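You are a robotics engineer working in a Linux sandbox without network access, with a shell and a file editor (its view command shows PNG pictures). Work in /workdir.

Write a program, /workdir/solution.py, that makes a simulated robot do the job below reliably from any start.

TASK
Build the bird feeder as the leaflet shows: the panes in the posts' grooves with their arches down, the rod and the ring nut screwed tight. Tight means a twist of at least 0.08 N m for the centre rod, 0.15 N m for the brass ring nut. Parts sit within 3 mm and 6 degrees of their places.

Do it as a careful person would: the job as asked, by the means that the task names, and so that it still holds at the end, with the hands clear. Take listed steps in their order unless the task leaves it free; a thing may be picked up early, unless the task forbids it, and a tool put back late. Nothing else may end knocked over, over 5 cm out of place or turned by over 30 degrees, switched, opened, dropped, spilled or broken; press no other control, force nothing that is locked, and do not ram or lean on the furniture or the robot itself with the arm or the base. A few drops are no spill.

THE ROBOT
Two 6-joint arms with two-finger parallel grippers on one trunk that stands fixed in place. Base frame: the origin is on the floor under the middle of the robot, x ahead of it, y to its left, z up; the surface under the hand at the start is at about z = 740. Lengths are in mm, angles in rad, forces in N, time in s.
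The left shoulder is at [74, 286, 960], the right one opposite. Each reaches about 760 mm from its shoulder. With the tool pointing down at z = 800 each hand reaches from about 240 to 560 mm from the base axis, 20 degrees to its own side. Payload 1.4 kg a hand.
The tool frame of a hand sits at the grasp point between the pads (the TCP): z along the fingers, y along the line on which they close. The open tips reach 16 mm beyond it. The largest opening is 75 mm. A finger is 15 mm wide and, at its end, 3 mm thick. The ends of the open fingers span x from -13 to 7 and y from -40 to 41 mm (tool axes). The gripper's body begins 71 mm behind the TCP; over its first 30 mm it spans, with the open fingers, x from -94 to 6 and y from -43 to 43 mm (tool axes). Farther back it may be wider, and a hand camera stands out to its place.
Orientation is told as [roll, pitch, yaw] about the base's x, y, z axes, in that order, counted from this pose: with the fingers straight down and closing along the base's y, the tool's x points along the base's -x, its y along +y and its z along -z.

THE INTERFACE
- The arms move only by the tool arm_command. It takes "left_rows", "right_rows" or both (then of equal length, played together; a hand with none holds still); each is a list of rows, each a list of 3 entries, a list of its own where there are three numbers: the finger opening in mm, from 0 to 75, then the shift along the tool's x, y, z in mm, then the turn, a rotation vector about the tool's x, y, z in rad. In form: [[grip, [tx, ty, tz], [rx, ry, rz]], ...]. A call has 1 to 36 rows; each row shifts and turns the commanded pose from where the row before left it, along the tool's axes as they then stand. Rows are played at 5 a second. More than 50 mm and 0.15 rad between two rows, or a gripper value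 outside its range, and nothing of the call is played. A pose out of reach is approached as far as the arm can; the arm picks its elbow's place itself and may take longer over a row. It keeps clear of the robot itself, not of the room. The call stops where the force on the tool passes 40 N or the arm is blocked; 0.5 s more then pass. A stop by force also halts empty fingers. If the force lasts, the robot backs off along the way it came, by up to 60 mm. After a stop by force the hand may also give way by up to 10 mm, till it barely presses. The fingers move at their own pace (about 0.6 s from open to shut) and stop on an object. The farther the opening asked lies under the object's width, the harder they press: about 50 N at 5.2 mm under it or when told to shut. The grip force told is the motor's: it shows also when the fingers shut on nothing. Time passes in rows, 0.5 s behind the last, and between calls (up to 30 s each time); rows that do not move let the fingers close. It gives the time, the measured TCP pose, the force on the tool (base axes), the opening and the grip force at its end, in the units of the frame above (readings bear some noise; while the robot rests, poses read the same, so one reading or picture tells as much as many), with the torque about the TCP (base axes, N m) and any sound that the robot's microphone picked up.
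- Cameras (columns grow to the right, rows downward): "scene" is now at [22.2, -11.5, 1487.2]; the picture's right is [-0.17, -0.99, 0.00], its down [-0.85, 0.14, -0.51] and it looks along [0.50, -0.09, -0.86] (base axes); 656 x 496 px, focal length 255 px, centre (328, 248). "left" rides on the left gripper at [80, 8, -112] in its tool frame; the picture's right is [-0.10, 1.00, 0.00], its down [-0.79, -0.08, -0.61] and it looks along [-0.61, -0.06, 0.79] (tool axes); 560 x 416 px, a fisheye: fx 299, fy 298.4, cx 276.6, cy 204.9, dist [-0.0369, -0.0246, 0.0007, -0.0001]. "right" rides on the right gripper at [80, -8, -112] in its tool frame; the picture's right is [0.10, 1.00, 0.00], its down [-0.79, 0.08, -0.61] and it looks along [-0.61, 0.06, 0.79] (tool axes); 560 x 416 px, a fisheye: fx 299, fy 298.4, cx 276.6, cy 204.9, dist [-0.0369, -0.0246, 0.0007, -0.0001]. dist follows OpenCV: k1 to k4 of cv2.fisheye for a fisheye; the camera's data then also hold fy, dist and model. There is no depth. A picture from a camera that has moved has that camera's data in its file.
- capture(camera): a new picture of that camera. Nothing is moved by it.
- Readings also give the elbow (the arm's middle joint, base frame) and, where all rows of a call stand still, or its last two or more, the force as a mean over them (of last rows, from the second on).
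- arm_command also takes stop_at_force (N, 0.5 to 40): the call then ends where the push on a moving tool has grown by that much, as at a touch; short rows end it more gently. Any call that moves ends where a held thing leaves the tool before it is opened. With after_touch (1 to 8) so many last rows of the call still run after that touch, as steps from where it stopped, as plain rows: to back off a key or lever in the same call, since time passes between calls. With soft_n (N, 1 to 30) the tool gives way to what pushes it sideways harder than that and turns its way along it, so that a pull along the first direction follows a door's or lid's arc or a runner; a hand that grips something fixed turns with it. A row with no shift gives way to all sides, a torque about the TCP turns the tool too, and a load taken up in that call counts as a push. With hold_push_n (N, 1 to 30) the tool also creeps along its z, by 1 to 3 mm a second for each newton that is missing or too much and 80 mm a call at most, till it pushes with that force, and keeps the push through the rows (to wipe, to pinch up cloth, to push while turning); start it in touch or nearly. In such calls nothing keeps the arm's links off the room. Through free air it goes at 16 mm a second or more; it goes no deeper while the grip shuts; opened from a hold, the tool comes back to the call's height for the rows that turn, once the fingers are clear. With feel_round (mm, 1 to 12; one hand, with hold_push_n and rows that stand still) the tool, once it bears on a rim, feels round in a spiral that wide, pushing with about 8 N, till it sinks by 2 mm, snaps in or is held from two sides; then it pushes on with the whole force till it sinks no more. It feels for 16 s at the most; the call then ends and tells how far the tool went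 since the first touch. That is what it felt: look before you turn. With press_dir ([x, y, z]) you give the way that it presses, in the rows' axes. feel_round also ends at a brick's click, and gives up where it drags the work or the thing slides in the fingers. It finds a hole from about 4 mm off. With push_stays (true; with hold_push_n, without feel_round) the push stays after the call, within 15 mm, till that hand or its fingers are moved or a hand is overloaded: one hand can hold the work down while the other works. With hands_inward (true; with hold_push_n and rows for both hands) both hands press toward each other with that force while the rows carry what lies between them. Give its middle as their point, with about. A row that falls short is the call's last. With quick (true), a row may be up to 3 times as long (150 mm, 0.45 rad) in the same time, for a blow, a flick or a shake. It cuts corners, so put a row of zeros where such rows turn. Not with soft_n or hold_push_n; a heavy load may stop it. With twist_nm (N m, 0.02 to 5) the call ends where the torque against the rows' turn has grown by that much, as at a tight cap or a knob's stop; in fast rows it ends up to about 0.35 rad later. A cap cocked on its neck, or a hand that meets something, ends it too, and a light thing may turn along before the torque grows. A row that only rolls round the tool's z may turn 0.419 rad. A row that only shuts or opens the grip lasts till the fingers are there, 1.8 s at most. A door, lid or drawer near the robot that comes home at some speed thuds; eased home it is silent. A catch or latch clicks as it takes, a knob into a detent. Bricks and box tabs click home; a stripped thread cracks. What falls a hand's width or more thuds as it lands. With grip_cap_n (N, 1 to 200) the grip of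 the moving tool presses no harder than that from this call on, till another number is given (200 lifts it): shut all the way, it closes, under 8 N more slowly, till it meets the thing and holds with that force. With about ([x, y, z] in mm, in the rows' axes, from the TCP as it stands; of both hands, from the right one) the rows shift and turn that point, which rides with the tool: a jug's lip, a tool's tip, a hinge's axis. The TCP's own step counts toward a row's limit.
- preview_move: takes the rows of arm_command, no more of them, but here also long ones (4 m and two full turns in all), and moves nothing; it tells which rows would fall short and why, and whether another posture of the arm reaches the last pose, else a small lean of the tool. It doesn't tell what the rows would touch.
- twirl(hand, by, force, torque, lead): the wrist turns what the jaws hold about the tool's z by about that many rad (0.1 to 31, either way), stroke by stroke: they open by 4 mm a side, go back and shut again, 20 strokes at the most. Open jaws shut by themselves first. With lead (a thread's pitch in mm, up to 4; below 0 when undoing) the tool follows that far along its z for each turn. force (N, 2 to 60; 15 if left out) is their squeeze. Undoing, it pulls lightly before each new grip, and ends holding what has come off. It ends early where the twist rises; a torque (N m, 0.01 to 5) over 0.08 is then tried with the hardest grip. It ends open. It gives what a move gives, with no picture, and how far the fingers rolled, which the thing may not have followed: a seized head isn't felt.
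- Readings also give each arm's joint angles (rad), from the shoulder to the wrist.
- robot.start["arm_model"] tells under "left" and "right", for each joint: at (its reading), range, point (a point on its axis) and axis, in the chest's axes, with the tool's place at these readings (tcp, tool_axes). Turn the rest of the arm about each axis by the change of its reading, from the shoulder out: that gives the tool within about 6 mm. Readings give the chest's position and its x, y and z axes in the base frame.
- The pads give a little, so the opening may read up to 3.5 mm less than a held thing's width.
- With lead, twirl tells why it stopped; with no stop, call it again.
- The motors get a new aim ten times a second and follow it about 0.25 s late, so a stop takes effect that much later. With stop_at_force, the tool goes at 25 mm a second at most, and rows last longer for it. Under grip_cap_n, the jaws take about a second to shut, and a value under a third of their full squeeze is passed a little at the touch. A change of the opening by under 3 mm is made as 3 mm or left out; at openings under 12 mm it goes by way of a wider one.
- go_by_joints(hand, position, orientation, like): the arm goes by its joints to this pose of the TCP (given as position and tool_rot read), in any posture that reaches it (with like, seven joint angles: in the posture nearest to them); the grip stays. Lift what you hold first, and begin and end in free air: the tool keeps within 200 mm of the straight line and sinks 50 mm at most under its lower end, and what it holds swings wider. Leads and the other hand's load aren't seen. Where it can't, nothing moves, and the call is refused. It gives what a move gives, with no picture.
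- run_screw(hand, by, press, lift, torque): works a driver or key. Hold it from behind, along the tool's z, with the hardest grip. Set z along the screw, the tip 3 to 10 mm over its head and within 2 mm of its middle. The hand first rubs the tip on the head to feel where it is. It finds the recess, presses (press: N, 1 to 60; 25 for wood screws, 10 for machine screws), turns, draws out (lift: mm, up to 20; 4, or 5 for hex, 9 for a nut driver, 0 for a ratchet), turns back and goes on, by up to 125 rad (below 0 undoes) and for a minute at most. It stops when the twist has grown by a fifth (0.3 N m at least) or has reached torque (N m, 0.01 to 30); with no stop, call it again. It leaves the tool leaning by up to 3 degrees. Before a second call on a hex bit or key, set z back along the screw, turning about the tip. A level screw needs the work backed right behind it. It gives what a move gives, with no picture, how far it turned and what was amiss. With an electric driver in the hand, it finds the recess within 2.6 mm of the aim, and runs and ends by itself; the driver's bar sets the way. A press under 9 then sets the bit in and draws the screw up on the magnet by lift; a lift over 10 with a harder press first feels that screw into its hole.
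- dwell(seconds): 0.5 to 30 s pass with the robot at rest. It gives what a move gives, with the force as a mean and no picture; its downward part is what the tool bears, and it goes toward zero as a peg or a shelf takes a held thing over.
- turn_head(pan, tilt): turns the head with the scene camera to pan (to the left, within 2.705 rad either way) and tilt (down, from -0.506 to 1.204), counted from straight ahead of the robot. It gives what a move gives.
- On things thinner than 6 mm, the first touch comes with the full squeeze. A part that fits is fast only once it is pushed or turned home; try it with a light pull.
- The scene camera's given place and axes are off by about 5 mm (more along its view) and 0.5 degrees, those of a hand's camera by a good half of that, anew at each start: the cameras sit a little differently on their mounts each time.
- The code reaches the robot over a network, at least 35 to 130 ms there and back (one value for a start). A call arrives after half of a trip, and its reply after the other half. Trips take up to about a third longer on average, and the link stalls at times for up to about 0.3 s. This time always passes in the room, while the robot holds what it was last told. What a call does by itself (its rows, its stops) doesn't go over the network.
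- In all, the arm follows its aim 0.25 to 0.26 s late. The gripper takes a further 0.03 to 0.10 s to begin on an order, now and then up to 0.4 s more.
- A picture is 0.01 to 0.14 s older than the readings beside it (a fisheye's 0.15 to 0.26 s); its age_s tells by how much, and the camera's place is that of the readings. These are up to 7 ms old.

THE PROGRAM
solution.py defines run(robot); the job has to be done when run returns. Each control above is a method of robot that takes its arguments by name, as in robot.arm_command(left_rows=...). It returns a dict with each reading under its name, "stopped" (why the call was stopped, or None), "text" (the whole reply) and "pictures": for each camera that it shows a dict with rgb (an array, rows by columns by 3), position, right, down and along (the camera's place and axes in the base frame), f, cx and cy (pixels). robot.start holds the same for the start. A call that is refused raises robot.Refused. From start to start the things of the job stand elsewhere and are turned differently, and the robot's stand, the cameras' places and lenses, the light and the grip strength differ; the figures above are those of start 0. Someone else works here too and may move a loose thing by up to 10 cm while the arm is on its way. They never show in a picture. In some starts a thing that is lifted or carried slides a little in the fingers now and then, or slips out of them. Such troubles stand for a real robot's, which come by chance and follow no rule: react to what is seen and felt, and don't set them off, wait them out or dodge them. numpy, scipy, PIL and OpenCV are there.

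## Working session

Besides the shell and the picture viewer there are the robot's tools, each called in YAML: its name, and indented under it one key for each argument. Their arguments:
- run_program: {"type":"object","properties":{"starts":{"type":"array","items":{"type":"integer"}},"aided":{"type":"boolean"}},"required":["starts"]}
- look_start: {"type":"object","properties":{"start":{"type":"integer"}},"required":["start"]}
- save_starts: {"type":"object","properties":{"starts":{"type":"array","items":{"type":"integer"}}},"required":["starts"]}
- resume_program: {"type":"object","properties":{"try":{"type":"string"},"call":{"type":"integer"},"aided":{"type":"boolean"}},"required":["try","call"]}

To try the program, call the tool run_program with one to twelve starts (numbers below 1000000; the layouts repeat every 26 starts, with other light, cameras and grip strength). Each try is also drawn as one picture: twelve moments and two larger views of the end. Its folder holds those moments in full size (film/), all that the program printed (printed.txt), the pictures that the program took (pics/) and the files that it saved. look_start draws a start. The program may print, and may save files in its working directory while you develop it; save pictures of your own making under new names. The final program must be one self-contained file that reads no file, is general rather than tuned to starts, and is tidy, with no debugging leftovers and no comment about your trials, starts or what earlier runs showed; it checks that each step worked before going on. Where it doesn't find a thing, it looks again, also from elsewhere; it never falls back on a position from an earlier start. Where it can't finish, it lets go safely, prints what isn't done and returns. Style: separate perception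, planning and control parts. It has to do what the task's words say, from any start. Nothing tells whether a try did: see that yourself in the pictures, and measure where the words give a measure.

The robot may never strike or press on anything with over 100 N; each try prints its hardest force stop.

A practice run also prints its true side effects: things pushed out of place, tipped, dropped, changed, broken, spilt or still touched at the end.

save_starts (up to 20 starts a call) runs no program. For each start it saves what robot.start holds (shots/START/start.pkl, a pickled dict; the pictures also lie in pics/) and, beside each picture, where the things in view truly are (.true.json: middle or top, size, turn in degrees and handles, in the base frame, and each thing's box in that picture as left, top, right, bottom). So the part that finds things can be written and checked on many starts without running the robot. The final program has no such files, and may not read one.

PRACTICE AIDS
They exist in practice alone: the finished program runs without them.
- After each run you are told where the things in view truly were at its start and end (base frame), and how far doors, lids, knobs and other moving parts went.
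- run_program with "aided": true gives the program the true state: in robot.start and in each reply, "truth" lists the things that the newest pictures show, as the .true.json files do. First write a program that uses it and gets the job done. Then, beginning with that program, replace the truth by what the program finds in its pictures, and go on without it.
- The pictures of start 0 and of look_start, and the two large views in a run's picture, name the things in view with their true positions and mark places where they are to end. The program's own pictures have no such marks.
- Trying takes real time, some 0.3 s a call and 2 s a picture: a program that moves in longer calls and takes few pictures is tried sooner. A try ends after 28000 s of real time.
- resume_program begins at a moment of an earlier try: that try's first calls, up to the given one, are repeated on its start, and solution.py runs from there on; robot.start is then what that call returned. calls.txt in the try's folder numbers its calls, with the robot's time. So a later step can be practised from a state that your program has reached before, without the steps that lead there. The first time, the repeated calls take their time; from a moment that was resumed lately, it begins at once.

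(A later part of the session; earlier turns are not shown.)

```bash
cd /workdir; sed -n 215,352p src/c_things.py; cat tmp/dv.py; cd tmp; OMP_NUM_THREADS=1 python3 dv.py 031_start12 630 639 656 673 690 707
```

```text
        return shift(0, 0, -carry(t, self.shape.corners)[:, 2].min()) @ t

    def pinch(self, point, closing, way, width, depth, tilts, cost=0.0):
        """Adds grasps: the pads close on a point that lies so deep beyond the TCP.

        The way in is tilted round the closing line, and the fingertips never reach farther than without a tilt.
        At the depth SKIMMING their foremost part is set over the point, and then goes on till it meets what that lies on.
        """
        way = np.asarray(way, float)
        for tilt in tilts:
            along = rot(np.multiply(closing, tilt)) @ way
            tool = pose(point, np.c_[cross(closing, along), closing, along]) @ shift(3 - 0.4 * depth, 0, -depth)
            tips = carry(tool, FINGERTIP) - point
            excess = max((tips @ way).max() - (FINGERTIP[0][2] - depth), 0) * way
            if depth == SKIMMING:
                excess += cross(way, cross(np.average(tips, 0, np.exp(tips @ way / 1.5)), way))
            self.grasps = np.concatenate([self.grasps, [pose(-excess) @ tool]])
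            self.widths, self.costs = np.r_[self.widths, width], np.r_[self.costs, cost + 0.3 * min(abs(tilt), 1)]
            self.shallow = np.r_[self.shallow, max(depth - 11.5, 0)]
            self.presses = np.r_[self.presses, 4.5 * (depth == SKIMMING)]


def fan(most, pitch=0.2):
    return np.arange(-most, most + 1e-6, pitch)


BASE = Kind("base", base_shape(), 2)
for along, sign in itertools.product((-55, 0, 55), SIDES):
    BASE.pinch((along, 83, 34), sign * Y, -Z, 14, 10, fan(0.9, 0.3), abs(along) / 150)
    BASE.pinch((113, 0.6 * along, 34), sign * X, -Z, 14, 10, fan(0.9, 0.3), 0.2 + abs(along) / 150)

ROD = Kind("rod", rod_shape(), 0, rests=[LYING])
ROD.fits([BASE_STUD], (0.6, 0.6))
ROD.screws(5.0, Thread(from_above(148), 14, 0.08))
for height, extra in ((146, 0), (115, 0.1), (80, 0.2), (40, 0.6)):
    ROD.pinch((0, 0, height), X, -Z, 14, 2 if height > 100 else 12, fan(1.6), extra)
ROD.costs += 1.5 * np.arccos(-ROD.grasps[:, 2, 2])

CONE = Kind("cone", cone_shape(), 0, rests=[UPRIGHT, 2.03])
CONE.fits([ROD_LENGTH], (1.0, 1.0), mate=ROD, entry=ROD_LENGTH + ROD_STUD, fall=15.0)
CONE.pinch((0, 0, 31), X, -Z, 26, 10, fan(1.5, 0.15))
CONE.pinch((0, 0, 33), X, -Z, 26, 12.5, fan(1.2, 0.15), 0.8)
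CONE.pinch((0, 0, 31), X, unit(-Y + 0.3 * Z), 26, 10, fan(0.6), 0.8)
CONE.pinch((0, 0, 1), X, Z, 61, 8, fan(0.6), 1.5)

CUP = Kind("cup", cup_shape(), 0, squeeze=20.0, rests=[UPRIGHT, LYING])
CUP.fits([RECESS], (0.8, 0.8))
CUP.pinch((0, 0, 25), X, -Z, 36, 8, fan(1.6))
CUP.pinch((0, 0, 29), X, -Z, 36, 12.5, fan(1.2, 0.15), 0.8)
CUP.pinch((0, 0, 8), X, Z, 36, 8, fan(1.6), 0.8)

POST = Kind("post", post_shape(), 1, rests=[LYING], rolls=4)
POST.fits([TENON], (0.8, 0.8), 6)
for closing, (height, extra) in itertools.product((X, Y, -X, -Y), ((84, 0), (50, 0.3))):
    POST.pinch((0, 0, height), closing, -Z, 16, 2 if height > 60 else 9, fan(1.6), extra)
for closing in (X, Y, -X, -Y):
    POST.pinch((0, 0, 16), closing, Z, 16, 2, fan(1.5, 0.3), 0.5)
    for height, side in itertools.product((4, 20, 35, 50, 65, 80, 96), SIDES):
        POST.pinch((0, 0, height), closing, side * cross(closing, Z), 16, 11.5, fan(0.9, 0.3), 0.8 + (abs(height - 50) > 40))

PANE = Kind("pane", pane_shape(), 2, rests=[LYING])
PANE.fits([POST_LENGTH], (0.9, 0.5), 39, POST, POST_LENGTH + TENON, 1.0)
for across in range(-24, 25, 4):
    PANE.pinch((across, 0, 89), Y, -Z, 3, 11, fan(1.05, 0.15), abs(across) / 100)
for across, height in itertools.product((-28, 28), (25, 45, 60, 75)):
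    PANE.pinch((across, 0, height), Y, -np.sign(across) * X, 3, 6, fan(1.2), 0.5)
for across, side in itertools.product((-28, 28), SIDES):
    PANE.pinch((across, 0, 9), side * Y, Z, 3, 9, fan(1.2), 0.8)
    PANE.pinch((across, 0, 2), X, side * Y, 24, 10, fan(0.9, 0.15), 2.0)
    PANE.pinch((across, 0, 3.5), X, side * Y, 24, SKIMMING, fan(0.9, 0.15), 2.5)

FRAME = Kind("frame", frame_shape(), 4)
FRAME.fits([TENON], (0.9, 0.9), 45, POST, TIP - FLOOR - POST_LENGTH)
for along, sign in itertools.product((-15, 0, 15), SIDES):
    FRAME.pinch((44, along, 7.5), sign * X, -Z, 28, 12, fan(0.9, 0.15), abs(along) / 150)
    FRAME.pinch((48, along, 6), sign * Z, -X, 12, 8, fan(0.9, 0.3), 1.0)

PERCH = Kind("perch", perch_shape(), 2, rests=[LYING - 0.04])
PERCH.fits([PIN], (0.6, 0.7), 35)
for along, angle in itertools.product((-17, 0, 17), np.radians((-45, -30, -18, 0, 18, 30, 45))):
    PERCH.pinch((along, 0, 20), rot(X * angle) @ Y, rot(X * angle) @ -Z, 12, 10, fan(0.8), abs(along) / 100)
for side, roll in itertools.product(SIDES, (-0.15, 0, 0.15)):
    for along in (-45, -17, 0, 17, 45):
        PERCH.pinch((along, 0, 20), rot(X * roll) @ Z * side, rot(X * roll) @ -Y * side, 12, 13.5 + 8 * abs(roll),
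                    fan(0.96, 0.16), abs(along) / 100 + 2 * abs(roll))
    for along in (-17, 17):
        PERCH.pinch((along, 0, 20), rot(X * 3 * roll) @ Z * side, rot(X * 3 * roll) @ -Y * side, 12, 8, fan(0.9, 0.3), 0.2)
    for along, (height, width) in itertools.product((-35, 35), ((4, 10.3), (-7, 6))):
        for closing in (X, -X):
            PERCH.pinch((along, 0, height), rot(Z * roll) @ closing, rot(Z * roll) @ -Y * side, width, 13.5 + 8 * abs(roll),
                        fan(0.96, 0.16), 0.6 + 2 * abs(roll) + (height < 0))

ROOF = Kind("roof", roof_shape(), 4)
ROOF.fits([SHOULDER + ROOF_PLUG - EAVE, ROOF_PLUG], (1.0, 1.0), 30, ROD, TIP + ROOF_PLUG - EAVE)
for angle in np.radians((0, 22.5, 45, 67.5)):
    ROOF.pinch((0, 0, 47), rot(Z * angle) @ X, -Z, 28, 11, fan(0.8))
ROOF.pinch((0, 0, -4), X, Z, 58, 13.5, fan(0.9, 0.15), 1.0)

WASHER = Kind("washer", washer_shape(), 0)
WASHER.fits([TIP - RIDGE], (0.5, 0.5), mate=ROD)
WASHER.pinch((0, 0, 6.5), X, -Z, 34, 12.5, fan(0.8, 0.1))
WASHER.pinch((0, 0, 4.75), X, Y, 34, 10, fan(0.6), 1.0)

NUT = Kind("nut", nut_shape(), 2, rests=[LYING, UPRIGHT])
NUT.fits([TIP - RIDGE - WASHER_HEIGHT], (0.5, 0.5), mate=ROD)
NUT.screws(5.0, Thread(from_above(22.5), 25, 0.15))
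NUT.pinch((0, 0, 9), Y, -Z, 25, 10, fan(2.4))
NUT.pinch((0, 0, 33), Y, -Z, 4.4, 4, fan(1.6))
for roll in (-0.35, 0, 0.35):
    NUT.pinch((0, 0, 9), rot(Z * roll) @ X, -Z, 25, 10, fan(2.4), abs(roll))
    NUT.pinch((0, 0, 9), rot(Z * roll) @ X, rot(Z * roll) @ Y, 25, 12.5, fan(1.0), 0.5 + abs(roll))
for side in SIDES:
    NUT.pinch((0, 0, 22), side * Z, Y, 44, 13, fan(1.0), 1.5)

PERCH_BLOCK = Kind("perch block", holder_shape(85, 55, 17, itertools.product(43 * (np.arange(4) - 1.5), (-35, 35)),
                                               3.9, 0.6), 2)
POST_RACK = Kind("post rack", holder_shape(85.5, 17, 16), 2)
PANE_RACK = Kind("pane rack", holder_shape(75, 48, 28), 2)
ROD_BLOCK = Kind("rod block", holder_shape(22, 22, 43, [(0, 0)], 8.6), 4)

# What each holder holds, how deep, and where.
STOCK = {POST_RACK: (POST, TENON, [flat(46 * i - 69, 0, 16, PI / 2) for i in range(4)]),
         PANE_RACK: (PANE, 24.0, [flat(40 * i - 60, 0, 4, PI / 2) for i in range(4)]),
         ROD_BLOCK: (ROD, 39.0, [shift(0, 0, 4)])}
PERCH_SLOTS = [flat(43 * (i - 1.5), 0, 17, PI / 2) for i in range(4)]

# The parts' places on the base, in the leaflet's order.
QUARTERS = [turn(Z * i * PI / 2) for i in range(4)]
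SEATS = {ROD: [shift(0, 0, FLOOR)],
         CONE: [shift(0, 0, FLOOR)],
         CUP: [shift(k * 82, 0, FLOOR - RECESS) for k in SIDES],
         POST: [quarter @ shift(-POST_AT, -POST_AT, FLOOR) for quarter in QUARTERS],
         PANE: [quarter @ shift(0, POST_AT, FLOOR) for quarter in QUARTERS],
         FRAME: [shift(0, 0, FLOOR + POST_LENGTH)],
         PERCH: [quarter @ shift(0, 113 if i % 2 else 83, RIM) for i, quarter in enumerate(QUARTERS)],
         ROOF: [shift(0, 0, EAVE)],
         WASHER: [shift(0, 0, RIDGE)],
         NUT: [shift(0, 0, RIDGE + WASHER_HEIGHT)]}
import sys,cv2,numpy as np,glob,os
run=sys.argv[1]; ims=[]
have=sorted(int(os.path.basename(f)[:4]) for f in glob.glob(f'/workdir/runs/{run}/dv/*.jpg'))
for n in sys.argv[2:]:
    n=min(have,key=lambda k:abs(k-int(n)-.1))
    im=cv2.imread(f'/workdir/runs/{run}/dv/{n:04d}.jpg')
    im=np.ascontiguousarray(im[::-1,::-1]) if im.shape[1]==840 else cv2.resize(im,(840,624))
    cv2.putText(im,str(n),(5,20),0,.7,(255,255,255),2); ims.append(im)
while len(ims)%2 and len(ims)>1: ims.append(ims[0]*0)
im=np.vstack([np.hstack(ims[i:i+2]) for i in range(0,len(ims),2)])
if len(ims)>2: im=cv2.resize(im,None,fx=.75,fy=.75,interpolation=cv2.INTER_AREA)
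cv2.imwrite('/workdir/tmp/o.png',im)Traceback (most recent call last):
  File "/workdir/tmp/dv.py", line 3, in <module>
    have=sorted(int(os.path.basename(f)[:4]) for f in glob.glob(f'/workdir/runs/{run}/dv/*.jpg'))
  File "/workdir/tmp/dv.py", line 3, in <genexpr>
    have=sorted(int(os.path.basename(f)[:4]) for f in glob.glob(f'/workdir/runs/{run}/dv/*.jpg'))
                ~~~^^^^^^^^^^^^^^^^^^^^^^^^^
ValueError: invalid literal for int() with base 10: 'lost'
```

View /workdir/tmp/o.png

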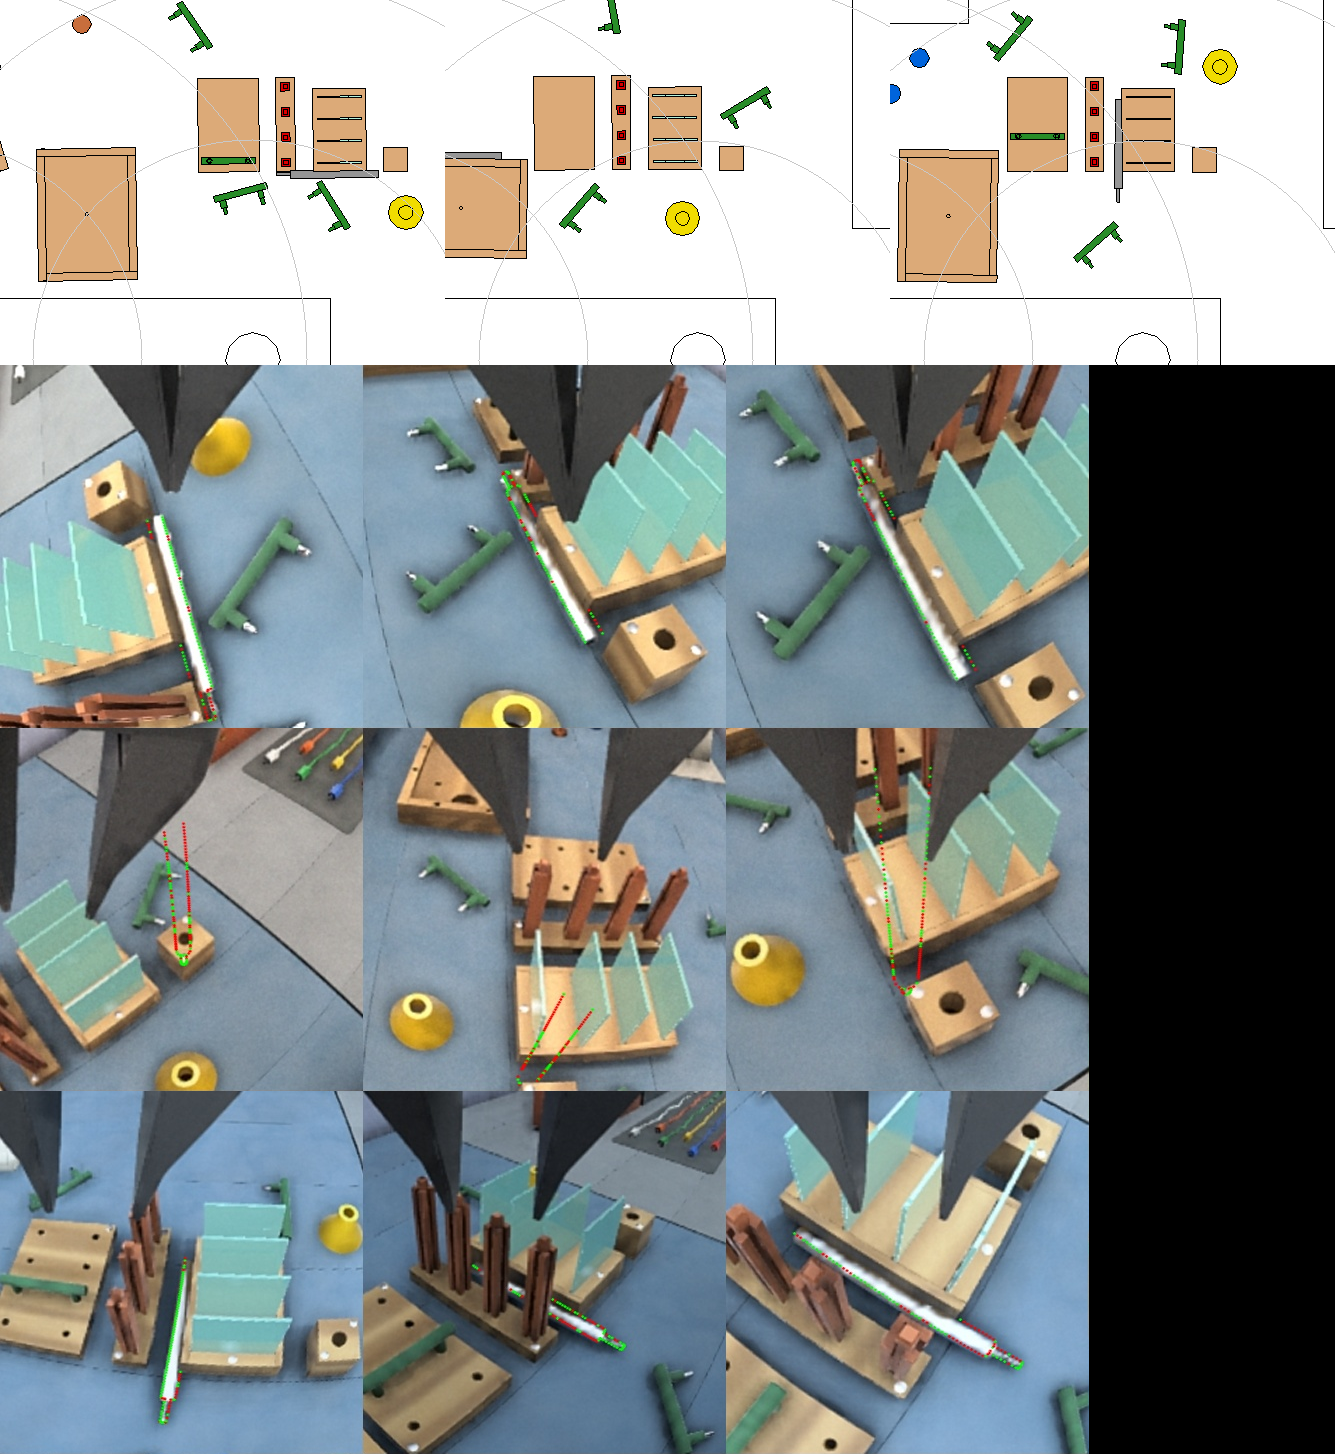

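```bash
cd /workdir/tmp; sed -i "s#dv/\*.jpg#dv/[0-9]*.jpg#" dv.py; OMP_NUM_THREADS=1 python3 dv.py 031_start12 630 639 656 673
```

```text
(no output)
```

View /workdir/tmp/o.png

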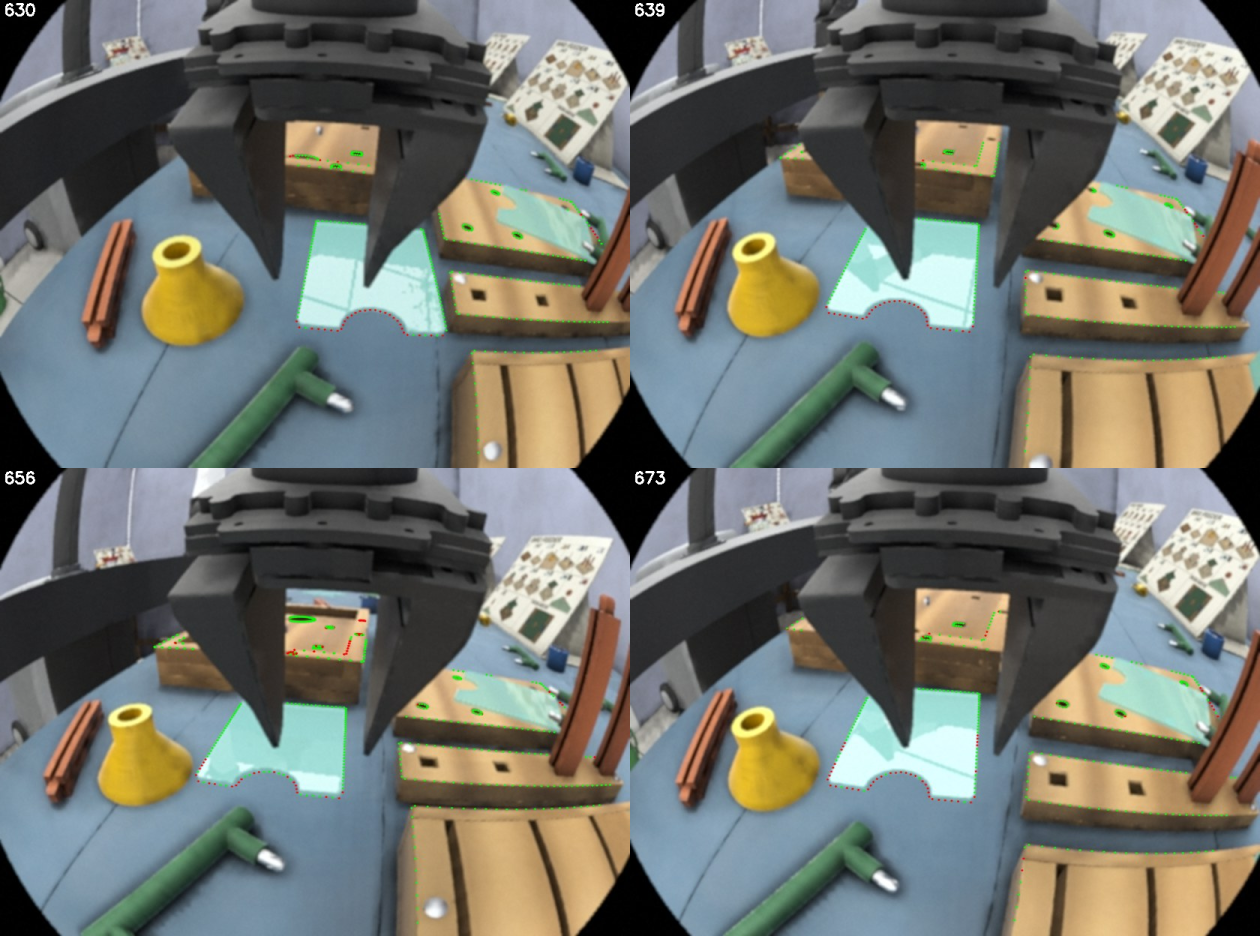

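```bash
cd /workdir/tmp; for r in "628 634" "637 643" "654 660" "671 677" "688 694" "705 711"; do set -- $r; awk -v a=$1 -v b=$2 '$1+0>=a && $1+0<=b' ../runs/031_start12/dev.txt | grep "glide off\|grip"| cut -c1-130; echo; done; cat z8.py; cat lib.py
```

```text
 632 1411.2      glide off [ 0.6 -0.5  1.1] [ 1. -2.  3.]
 633 1412.2      grip (0,200.00) right tcp[ 386.6 -234.2  760.8] gap0.0 F 41.7 M 0.03 0.03 spring 0.01
 634 1413.4       grip (32.00) right tcp[ 387.1 -232.8  757.9] gap31.9 F 0.1 M 0.03 0.02 spring 0.0

 641 1426.0      glide off [-0.5  0.4  1.1] [-1.  0.  2.]
 642 1427.0      grip (0,200.00) right tcp[ 413.1 -228.8  758.2] gap0.0 F 41.9 M -0.01 0.01 spring 0.01
 643 1428.0       grip (32.00) right tcp[ 419.6 -227.3  758.4] gap31.9 F 0.0 M 0.01 0.03 spring 0.01

 658 1459.1      glide off [1.1 0.5 0.8] [ 3. -2. -3.]
 660 1461.1       grip (32.00) right tcp[ 413.  -228.8  759.2] gap31.9 F 0.0 M 0.01 0.0 spring 0.02

 675 1492.1      glide off [ 0.7 -0.3  0.6] [ 1. -1.  7.]
 676 1493.4      grip (0,200.00) right tcp[ 414.1 -221.6  758.3] gap0.0 F 41.6 M 0.03 0.01 spring 0.03
 677 1494.4       grip (32.00) right tcp[ 415.7 -221.2  758.3] gap31.9 F 0.5 M 0.01 0.02 spring 0.01

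 692 1527.3      glide off [ 0.3 -1.3  0.9] [ 3. -3.  1.]
 693 1528.3      grip (0,200.00) right tcp[ 407.2 -222.9  759.7] gap0.0 F 41.7 M 0.01 0.03 spring 0.02
 694 1529.4       grip (32.00) right tcp[ 408.4 -222.7  757.8] gap31.9 F 0.1 M 0.03 0.01 spring 0.01

 709 1566.8      glide off [ 1.2 -0.3  0.6] [ 1. -2. -1.]
 711 1569.0       grip (32.00) right tcp[ 399.6 -222.6  760.3] gap31.9 F 0.1 M 0.01 0.03 spring 0.02

import re,glob,sys
for f in sorted(glob.glob('/workdir/runs/%s_start*/dev.txt'%sys.argv[1])):
    L=open(f).read().splitlines(); lk=''
    for i,l in enumerate(L):
        if 'LIKELY pane' in l: lk=l[l.index('lead'):]
        m=re.search(r' take (left|right)\[(.*?)\]z\[(.*?)\] pane',l)
        if m and abs(float(m.group(2).split()[1]))>4:
            g=next(j for j in range(i,len(L)) if 'grip (0' in L[j] or 'TROUBLE' in L[j])
            off=[x for x in L[i:g] if 'glide off' in x][-1:]
            print(f.split('/')[3][4:],l.split()[0],re.sub(r'\.(?=[ \]])| +(?= )','',m.group(0)[6:-5]),re.sub(r'\.(?=[ \]])| +(?= )','',lk[lk.find('['):]),re.search(r'gap\S+|TROUBLE.*',L[g]).group(0),re.sub(' +',' ',off[0][off[0].index('off')+3:]) if off else '')
import glob,pickle,sys,time
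_src=''.join(open(f).read() for f in sorted(glob.glob('/workdir/src/[a-z]_*.py')))
import os
if open('/workdir/tmp/_all.py').read()!=_src: open('/workdir/tmp/_all.%d'%os.getpid(),'w').write(_src); os.replace('/workdir/tmp/_all.%d'%os.getpid(),'/workdir/tmp/_all.py')
from _all import *
np.set_printoptions(precision=3,suppress=True,linewidth=200)
def campose(P): 
    M=np.stack([P['right'],P['down'],P['along']],1); u,_,vt=np.linalg.svd(M); return pose(P['position'],u@vt)
def draw(view,traces,scale=2,crop=None,flip=True):
    im=cv2.resize(view.rgb.astype(np.uint8)[:,:,::-1],None,fx=scale,fy=scale,interpolation=cv2.INTER_CUBIC)
    for tr in traces:
        if not len(tr.points): continue
        now=view.project(carry(tr.thing.world(),tr.points)); ok=(np.abs(tr.misfit())<1)&(tr.strength>0)
        for u,o in zip(now,ok): cv2.circle(im,tuple(np.rint(((u+.5)*scale-.5)*16).astype(int)),14,(0,255,0) if o else (0,0,255),-1,cv2.LINE_AA,4)
    if flip: im=im[::-1,::-1]
    if crop: im=im[int(crop[1]*scale):int(crop[3]*scale),int(crop[0]*scale):int(crop[2]*scale)]
    return np.ascontiguousarray(im)
def grid(ims,cols,out):
    ims=list(ims)
    while len(ims)%cols: ims.append(np.zeros_like(ims[0]))
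    cv2.imwrite(out,np.vstack([np.hstack(ims[i:i+cols]) for i in range(0,len(ims),cols)]))
def load(path):
    out=[]
    with open(path if path.endswith('pkl') else f'/workdir/runs/{path}/log.pkl','rb') as f:
        while True:
            try: x=pickle.load(f)
            except EOFError: break
            for p in x[2].get('pictures',{}).values(): p['rgb']=cv2.imdecode(p['rgb'],1)
            out.append(x)
    return out
```

```bash
cd /workdir/tmp; python3 z8.py 031 | cut -c1-150; python3 z8.py 029 | cut -c1-150 | head -50
```

```text
start11 313 left[-28 -17 -2]z[0 0.73 0.68] [ 332 -130 749] [-0.1 -0.99 -0.08] gap0.0  [ 0.9 -1. -1.5] [-2. -2. -3.]
start11 324 left[-28 -18 2]z[0 0.9 0.43] [ 332 -130 749] [-0.1 -0.99 -0.08] gap26.2  [ 1.4 -2.2 2.8] [-14. -3. -1.]
start11 394 right[-28 18 5]z[ 0 -0.96 -0.3 ] [ 214 -140 743] [0.01 1 0.02] gap23.6  [ 0.5 -0.7 2.3] [-5. 4. -4.]
start11 463 left[-28 17 -2]z[ 0 -0.73 0.68] [ 381 -155 754] [ 0.19 0.98 -0.11] gap0.0  [-1.5 1.3 -1.1] [ 2. -1. -0.]
start11 488 right[28 17 0]z[-0 -0.9 0.43] [ 387 -165 754] [ 0.28 0.96 -0.02] gap0.0  [ 0.3 -1.1 0.7] [ 1. 1. -2.]
start11 505 right[28 17 0]z[-0 -0.9 0.43] [ 383 -165 753] [0.29 0.96 0 ] gap23.2  [1. 0.2 0.2] [-0. 3. 5.]
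start11 521 right[-28 -17 0]z[0 0.9 0.43] [ 384 -164 753] [-0.21 -0.98 0.06] gap22.0  [ 0.2 -0.5 0.8] [-0. 2. -0.]
start11 537 left[-28 -18 0]z[0 0.83 0.56] [ 383 -168 753] [-0.28 -0.96 0 ] TROUBLE the left arm stopped: stopped in row 1 (left hand): the held thing 
start11 556 left[-28 -17 -2]z[0 0.73 0.68] [ 380 -168 753] [-0.28 -0.96 -0 ] gap0.0  [ 0.2 0.5 -0.5] [ 1. -1. 1.]
start11 595 right[-28 18 5]z[ 0 -0.99 0.15] [ 386 -421 742] [-0.02 1 -0.01] gap0.0  [-2.3 0.3 0.8] [ 6. 5. -6.]
start12 326 right[28 18 5]z[ 0 -0.99 0.15] [ 470 -209 758] [0.02 1 0.01] gap0.0  [-0.4 -0.1 0.4] [-3. 2. -2.]
start12 347 right[28 18 5]z[ 0 -0.99 0.15] [ 430 -185 753] [-0.21 0.97 -0.06] gap0.0  [-2.4 -0.3 -0.9] [-4. 7. 4.]
start12 364 right[28 18 5]z[ 0 -0.99 0.15] [ 424 -188 753] [-0.2 0.98 -0.07] gap25.2  [ 0.2 0.6 -0.7] [-7. -2. 8.]
start12 415 right[ 28 -18 2]z[0 0.9 0.43] [ 441 -213 755] [ 0.33 -0.94 -0 ] gap0.0  [-0.1 0.6 1.1] [ 6. -2. -1.]
start12 432 right[-28 18 5]z[ 0 -0.99 0.15] [ 427 -212 752] [-0.26 0.96 0.01] gap24.6  [ 0.1 -0.8 -0.3] [-1. -2. 2.]
start12 499 right[ 28 -11 -3]z[0 0.83 0.56] [481 -85 770] [-0.11 -0.98 -0.14] gap0.0  [ 1. -0. 2.1] [ 4. -0. -3.]
start12 522 right[-28 9 -5]z[ 0 -0.62 0.78] [483 -85 771] [-0 0.97 -0.24] gap0.0  [ 0.9 -1.5 -0.5] [-0. 3. -2.]
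start12 539 right[ 28 -18 0]z[0 0.83 0.56] [505 -88 759] [ 0 -1 0] gap0.0  [ 0.4 -0.3 0.4] [4. 3. 1.]
start12 556 right[-28 17 -2]z[ 0 -0.73 0.68] [504 -76 760] [-0.03 1 -0.01] gap0.0  [-0.2 0. 0.2] [-1. -2. -4.]
start12 573 right[ 28 -17 -2]z[0 0.73 0.68] [530 -91 760] [ 0.03 -1 -0 ] gap0.0  [ 0.2 -0.4 -0.2] [-3. -0. -0.]
start12 590 left[-28 18 0]z[ 0 -0.83 0.56] [540 -97 760] [-0.02 1 -0.01] gap0.0  [ 0.6 0.6 -0.3] [-0. -0. -4.]
start12 628 right[-28 -18 4]z[0 0.96 0.3 ] [ 405 -186 742] [ 0 -1 0] gap0.0  [ 0.6 -0.5 1.1] [ 1. -2. 3.]
start12 637 right[ 28 -18 4]z[0 0.96 0.3 ] [ 405 -186 742] [ 0 -1 0] gap0.0  [-0.5 0.4 1.1] [-1. 0. 2.]
start12 654 right[ 28 -18 2]z[0 0.9 0.43] [ 379 -184 742] [-0.01 -1 -0 ] TROUBLE the right arm stopped: stopped in row 1 (right hand): the force on th
start12 671 right[-28 18 4]z[ 0 -0.96 0.3 ] [ 380 -180 742] [ 0.02 1 -0 ] gap0.0  [ 0.7 -0.3 0.6] [ 1. -1. 7.]
start12 688 right[ 28 -18 4]z[0 0.96 0.3 ] [ 372 -180 742] [-0.02 -1 -0 ] gap0.0  [ 0.3 -1.3 0.9] [ 3. -3. 1.]
start12 705 right[ 28 -18 2]z[0 0.9 0.43] [ 369 -176 742] [-0.02 -1 0.01] TROUBLE the right arm stopped: stopped in row 1 (right hand): the force on t
start15 277 right[-28 10 -4]z[ 0 -0.73 0.68] [ 446 -151 775] [-0.41 0.91 0.04] gap0.0  [0.2 0.3 0.9] [ 5. -7. -1.]
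start15 300 right[-28 10 -4]z[ 0 -0.73 0.68] [ 442 -146 775] [-0.38 0.93 0.04] gap0.0  [1.1 0.2 0.1] [-0. -6. -0.]
start15 317 right[28 18 0]z[ 0 -0.83 0.56] [ 420 -137 759] [ 0.01 1 -0 ] gap0.0  [-0.3 0.4 -0.1] [ 2. 0. -0.]
start15 334 right[28 10 1]z[-0 -1 0] [ 406 -125 759] [0.01 1 0 ] gap23.4  [0.1 1. 1.2] [ 3. -4. 5.]
start15 387 right[-28 -18 2]z[0 0.9 0.43] [ 378 -164 752] [ 0.24 -0.97 0 ] gap0.0  [-0.3 0.1 0.7] [ 2. 1. -1.]
start15 410 right[28 18 4]z[ 0 -0.96 0.3 ] [ 365 -162 750] [-0.22 0.98 -0 ] gap0.0  [-0. -0.4 0.6] [-0. -1. -1.]
start15 427 right[28 17 5]z[ 0 -1 0] [ 364 -157 750] [-0.22 0.98 -0 ] gap25.1  [-0.4 -0.8 0. ] [-6. 4. -3.]
start15 480 right[ 28 -18 3]z[ 0 0.96 -0.3 ] [ 465 -311 770] [ 0 -1 0.02] gap22.5  [-0.5 -0. 0.6] [-0. 4. -1.]
start16 260 right[28 18 2]z[ 0 -0.9 0.43] [ 392 -103 755] [-0.31 0.95 -0.02] gap0.0  [0.1 0.7 0.9] [2. 2. 4.]
start16 281 right[-28 -18 5]z[ 0 0.96 -0.3 ] [339 -82 765] [ 0.24 -0.92 0.29] gap0.0  [-0.7 -1.8 0.9] [-2. -1. -4.]
start16 298 right[-28 -10 1]z[0 1 0] [284 -85 754] [-0.17 -0.98 0.12] gap22.6  [ 0.9 -0.3 0.5] [ 2. -5. 2.]
start16 379 right[-28 -18 3]z[ 0 0.96 -0.3 ] [ 428 -189 758] [ 0.01 -1 0.02] gap21.8  [-0.9 -0.9 1.3] [ 1. -1. -3.]
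start16 446 left[ 28 -16 -5]z[0 0.62 0.78] [ 553 -145 759] [ 0 -1 -0] gap0.0  [ 1.5 -0.8 0.8] [-5. -4. -7.]
start16 467 left[ 28 -16 -5]z[0 0.62 0.78] [ 566 -161 759] [ 0.02 -1 -0.01] gap0.0  [1.1 0.2 1.3] [-7. -5. -2.]
start16 486 right[ 28 -18 2]z[ 0 0.99 -0.15] [ 558 -182 760] [ 0.02 -1 -0 ] gap23.0  [-0.8 -0.5 1.5] [-3. 6. 2.]
start16 539 right[-28 18 5]z[ 0 -0.96 -0.3 ] [ 497 -165 759] [0.02 1 0.02] gap23.0  [-0.1 0.4 0.7] [ 1. -0. -2.]
start19 287 right[28 18 5]z[ 0 -0.96 -0.3 ] [ 372 -397 760] [0 0.92 0.4 ] gap24.2  [0.4 0.4 1.9] [-0. 5. -0.]
start19 340 right[-28 -18 2]z[ 0 0.99 -0.15] [ 494 -167 759] [-0.02 -1 0 ] gap22.9  [-0.3 0.1 1.1] [-2. -0. 1.]
start19 394 right[ 28 -18 2]z[0 0.9 0.43] [ 530 -293 764] [ 0.01 -0.99 0.11] gap0.0  [-0.2 -0.7 0.3] [-7. -0. 0.]
start19 417 right[-28 18 0]z[ 0 -0.83 0.56] [ 528 -295 764] [-0.01 0.99 0.11] gap0.0  [-0.3 -0. 1.1] [-1. -1. 3.]
start19 434 right[ 28 -18 2]z[ 0 0.99 -0.15] [ 528 -311 758] [ 0.01 -1 -0.02] gap23.4  [-2.1 -0.4 0.2] [-4. 6. -1.]
start19 490 right[-28 -18 5]z[0 0.99 0.15] [ 414 -234 758] [-0 -1 -0] gap24.7  [-0.2 -1.3 0.6] [ 1. -3. 2.]
start8 272 right[-28 -18 0]z[0 0.83 0.56] [ 488 -293 759] [-0.01 -1 -0 ] gap0.0  [-0.4 1. 0.8] [3. 1. 1.]
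start8 295 right[-28 -11 1]z[0 0.99 0.15] [ 474 -277 759] [-0.01 -1 0 ] gap22.4  [-0.2 -0.2 0.7] [ 1. -3. 3.]
start8 356 right[-28 16 -5]z[ 0 -0.62 0.78] [ 536 -396 776] [-0.87 0.49 0 ] gap0.0  [-0.4 -0.2 -0.8] [-3. -5. -2.]
start8 365 right[-28 17 9]z[-0 -0.73 -0.68] [ 536 -396 776] [-0.87 0.49 0 ] TROUBLE the pane wasn't seen in front of the fingers 
start8 377 right[28 18 4]z[ 0 -0.96 0.3 ] [ 631 -433 753] [ 0.23 0.97 -0.03] gap0.0  [0.1 0.4 0.9] [-2. -3. 6.]
start8 395 right[ 28 -11 -3]z[0 0.83 0.56] [ 647 -416 753] [ 0 -0.98 -0.22] gap0.0  [-0.9 -0.3 0.9] [ 1. 0. -1.]
start8 412 right[-28 -17 -2]z[0 0.73 0.68] [ 670 -439 743] [ 0.02 -1 -0.01] gap0.0  [-0.9 -0.2 1. ] [ 1. -1. -6.]
start8 429 right[28 17 -2]z[ 0 -0.73 0.68] [ 680 -455 743] [-0.02 1 -0.01] gap0.0  [-0.2 -0.3 2. ] [ 2. -2. -0.]
start8 529 right[-31 -17 8]z[ 0.25 0.73 -0.63] [ 436 -360 757] [ 0 -1 0] gap23.9  [ 0.7 -0.8 0.5] [-3. -4. -3.]
start8 545 right[-27 -20 6]z[-0.08 1 0.04] [ 445 -357 758] [ 0 -1 0.02] gap0.0  [-0.1 -0.1 1.4] [1. 1. 2.]
start8 568 right[-27 -17 7]z[-0.1 0.99 0.05] [ 445 -354 758] [-0 -1 0.02] gap0.0  [ 0.4 -0.2 0.2] [-1. 4. 2.]
start8 585 right[-30 -17 13]z[ 0.18 0.6 -0.78] [ 444 -360 757] [-0 -1 0] gap0.0  [-0.5 0.5 -0.9] [-7. -5. 4.]
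start8 602 right[-28 -17 4]z[ 0 0.99 -0.15] [ 435 -344 758] [-0 -1 0.02] gap24.3  [-1.5 -0.4 -1.2] [-4. 4. -0.]
start8 671 right[ 33 -15 10]z[-0.4 0.58 -0.71] [ 513 -322 758] [ 0.02 -1 0.03] gap0.0  [1.7 0. 2. ] [-1. -3. 2.]
start8 690 right[-28 17 9]z[-0 -0.73 -0.68] [ 498 -314 759] [-0.01 1 0.01] gap21.3  [-0.2 0.5 0.9] [-4. 1. -4.]
start8 706 right[-28 -18 5]z[ 0 0.96 -0.3 ] [ 475 -307 758] [-0 -1 -0] gap22.4  [-0. -0.7 -0.3] [-1. 1. 4.]
start10 98 right[28 18 11]z[ 0 -0.96 -0.3 ] [ 226 -269 750] [-0.08 0.99 0.08] gap24.1  [-0.3 -0.1 0.4] [1. 7. 1.]
start10 151 right[28 18 -4]z[ 0 -0.83 0.56] [ 466 -334 759] [ 0.01 1 -0.01] gap0.0  [-0.3 -0.5 -0.1] [-1. 2. -7.]
start10 174 right[28 17 -7]z[ 0 -0.73 0.68] [ 467 -334 758] [ 0.01 1 -0.01] gap0.0  [-1.8 -1.2 0.5] [-0. -3. 1.]
start10 191 right[28 18 -2]z[ 0 -0.9 0.43] [ 467 -337 759] [ 0.02 1 -0.02] gap0.0  [0.4 1.1 0.7] [-1. 1. -0.]
start10 208 right[28 18 -4]z[ 0 -0.83 0.56] [ 467 -339 758] [ 0.01 1 -0.01] gap0.0  [ 1.5 -0.2 1. ] [ 0. -4. -4.]
start10 225 right[28 17 -7]z[ 0 -0.73 0.68] [ 469 -338 759] [ 0.03 1 -0.02] gap0.0  [-0.5 -0.5 -0. ] [-4. 2. -5.]
start10 242 right[28 18 -4]z[ 0 -0.83 0.56] [ 469 -339 759] [ 0.03 1 -0.03] gap0.0  [ 0.1 -0.7 1. ] [ 0. -5. -3.]
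start10 278 right[-28 18 -4]z[ 0 -0.83 0.56] [ 482 -374 767] [-0.06 1 -0.06] gap0.0  [-1.7 1.6 0.3] [ 9. 7. -2.]
start10 301 right[ 28 -18 -4]z[0 0.83 0.56] [ 482 -370 766] [ 0.04 -1 -0.06] gap0.0  [-0.5 0.4 -0.2] [ 1. -2. -3.]
start10 328 right[-26 19 -6]z[-0.2 -0.96 0.19] [ 486 -347 762] [0.01 1 0.02] gap0.0  [-0.4 0.6 1.2] [ 6. -1. -4.]
start10 355 right[-28 18 -1]z[-0.05 -1 0.01] [ 489 -346 761] [0.02 1 0.02] gap0.0  [ 1.5 -0.9 3. ] [-1. -6. -0.]
start10 382 right[-25 -18 -9]z[-0.21 0.87 0.44] [ 493 -346 761] [-0.01 -1 0.01] gap0.0  [ 1.7 -1.9 7.6] [ 3. -4. -7.]
start10 410 right[-25 -19 -6]z[-0.25 0.94 0.23] [ 493 -346 762] [-0.02 -1 0.01] gap0.0  [ 0.7 -0.1 2.1] [-1. -0. -2.]
start10 447 right[ 28 -18 1]z[ 0 0.99 -0.15] [ 456 -465 770] [ 0.01 -1 0.02] gap21.9  [-0.9 -1.5 0.7] [-1. 2. -2.]
start11 67 right[ 28 -17 8]z[ 0 0.99 -0.15] [227 -63 743] [ 0.01 -1 -0.01] gap26.2  [0.3 0.7 1.4] [1. 0. 1.]
start11 134 right[-28 -18 -4]z[0 0.83 0.56] [ 434 -241 770] [ 0 -1 0] gap0.0  [ 0.9 -0.8 -0.8] [-2. -1. -6.]
start11 159 right[-28 18 -2]z[ 0 -0.9 0.43] [ 448 -231 770] [-0.01 1 0 ] gap0.0  [0.1 0.5 1.9] [ 1. -3. 1.]
start11 176 right[ 28 -18 -2]z[0 0.9 0.43] [ 449 -230 770] [ 0.02 -1 0 ] gap0.0  [1.1 0.1 1.8] [ 3. -6. -3.]
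start11 193 left[28 16 -9]z[ 0 -0.62 0.78] [ 447 -214 770] [-0.02 1 0 ] gap0.0  [0.6 0. 0.2] [-1. 2. -1.]
start11 212 left[-28 -16 -9]z[0 0.62 0.78] [ 447 -214 769] [-0 -1 0] gap0.0  [ 1.3 -0.7 2.8] [-8. -3. 1.]
start11 304 right[ 28 -17 8]z[ 0 0.99 -0.15] [ 183 -490 742] [-0.01 -1 -0.01] TROUBLE the pane wasn't seen in front of the fingers 
start11 308 right[ 28 -17 -11]z[0 0.83 0.56] [ 183 -490 742] [-0.01 -1 -0.01] TROUBLE the pane wasn't seen in front of the fingers 
start11 320 right[ 28 17 -11]z[-0 -0.83 0.56] [ 184 -502 743] [ 0.01 1 -0.02] gap0.0  [-0.9 -0.9 3.2] [-1. 0. -5.]
start11 337 right[28 17 -9]z[-0 -0.9 0.43] [ 184 -503 743] [ 0.03 1 -0.01] gap0.0  [-0.3 0.5 2.8] [ 5. 3. -0.]
start12 86 left[-28 9 9]z[-0 -0.62 -0.78] [ 363 -155 767] [-0.34 0.91 0.25] TROUBLE the left arm stopped: stopped in row 1 (left hand): the held thing
start12 111 right[ 28 -17 8]z[ 0 0.99 -0.15] [ 340 -161 765] [ 0.25 -0.92 0.3 ] gap24.9  [-1.1 0.4 1.3] [-1. -7. 1.]
start12 164 right[28 11 7]z[-0 -0.83 -0.56] [ 408 -190 751] [ 0 0.98 -0.18] gap22.4  [ 0.2 -0. -0.6] [-5. -4. -2.]
start12 217 right[-28 -10 -0]z[0 0.99 0.15] [ 442 -298 767] [-0.02 -0.94 -0.35] gap22.4  [1.6 0.8 0.2] [ 1. -3. 2.]
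start12 272 left[-28 -10 -4]z[0 0.73 0.68] [446 -54 772] [ 0.35 -0.94 0.01] gap0.0  [ 0.2 -0. 0.3] [-2. 4. -1.]
start12 297 left[28 10 -4]z[ 0 -0.73 0.68] [464 -79 771] [-0.21 0.97 -0.09] gap0.0  [-0.4 -0.1 0.3] [ 2. -2. -4.]
start12 316 right[-28 -18 -4]z[0 0.83 0.56] [491 -92 759] [ 0.01 -1 -0 ] gap0.0  [-1. -1.2 -0.2] [-7. -1. -1.]
start12 333 right[ 28 -17 6]z[0 1 0] [495 -98 759] [ 0 -1 0] gap25.8  [1.1 1. 1.1] [ 3. -2. 3.]
start13 184 right[-28 17 8]z[ 0 -0.99 -0.15] [ 454 -408 778] [0 0.98 0.2 ] gap25.8  [ 0.5 -0.4 1.5] [ 2. -2. -0.]
start13 249 right[ 28 -18 6]z[ 0 0.9 -0.43] [ 481 -148 759] [ 0.01 -1 0.02] gap22.2  [-0.6 0.5 0.8] [-0. 2. 0.]
start8 82 right[-28 -17 -2]z[0 1 0] [ 341 -408 751] [ 0.04 -0.99 -0.15] gap22.0  [-0.5 0.8 -0.3] [-2. 3. -2.]
start8 136 right[-28 -17 -4]z[0 0.99 0.15] [ 242 -599 742] [ 0.01 -1 0.03] gap0.0  [ 0.3 -1. 2.5] [-5. -6. 2.]
start8 145 right[-28 -17 -2]z[0 1 0] [ 242 -599 742] [ 0.01 -1 0.03] gap21.7  [-0.5 -0.2 0.9] [ -0. -0. -10.]
start8 254 right[-31 19 7]z[ 0.25 -0.86 -0.45] [ 517 -639 742] [-0.03 1 0 ] gap0.0  [ 1.1 -1.2 3.1] [ 1. -7. 0.]
start8 273 right[ 30 -20 1]z[-0.15 0.95 0.26] [ 511 -644 741] [ 0.01 -1 0.01] gap0.0  [ 1. -0.1 3. ] [-0. -2. -3.]
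start8 301 right[-30 19 -0]z[ 0.14 -0.94 0.3 ] [ 508 -640 742] [-0.02 1 -0 ] gap0.0  [-0.2 0.3 1.7] [ 2. 4. -4.]
start8 328 right[ 29 -18 4]z[-0.09 0.99 0.08] [ 513 -647 742] [ 0.02 -1 0 ] gap0.0  [ 0.1 -0.6 2.7] [-1. -5. -7.]
start8 356 right[-31 19 7]z[ 0.25 -0.86 -0.45] [ 517 -652 742] [-0.02 1 0.01] gap0.0  [-0.9 -1.4 2.7] [ 0. -4. 3.]
start8 383 right[-30 20 2]z[ 0.18 -0.96 -0.22] [ 518 -663 742] [-0.02 1 -0 ] gap0.0  [ 1.2 -2.3 3.7] [-11. -10. -2.]
start9 58 right[-28 18 -4]z[ 0 -0.83 0.56] [ 413 -237 753] [-0.13 0.99 0.11] gap0.0  [-1.1 1.3 -0.9] [-3. 4. 6.]
start9 67 right[-28 18 -4]z[ 0 -0.83 0.56] [ 413 -237 753] [-0.13 0.99 0.11] gap0.0  [-0.5 1.1 0.2] [-1. -2. 6.]
start9 84 right[-28 18 -4]z[ 0 -0.83 0.56] [ 412 -231 753] [-0.16 0.98 0.09] gap0.0  [-0.3 0.3 0.1] [6. 1. 2.]
start9 101 right[-28 18 -4]z[ 0 -0.83 0.56] [ 411 -231 752] [-0.16 0.98 0.09] gap0.0  [-0.7 -0.1 0.1] [-3. -1. 3.]
start9 118 right[-28 11 -3]z[ 0 -0.83 0.56] [ 410 -230 752] [-0.17 0.98 0.09] gap0.0  [ 0.4 -0.4 -0.6] [-2. -5. -0.]
start9 135 right[-28 18 3]z[ 0 -0.99 0.15] [ 418 -178 752] [-0.25 0.97 -0 ] gap24.9  [-0.4 0.6 0.2] [ 0. -3. -3.]
start9 190 right[ 26 -18 9]z[ 0.13 0.97 -0.2 ] [ 407 -214 750] [ 0.22 -0.97 0 ] gap25.2  [-0.4 -0.9 0.7] [-3. 4. -2.]
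```

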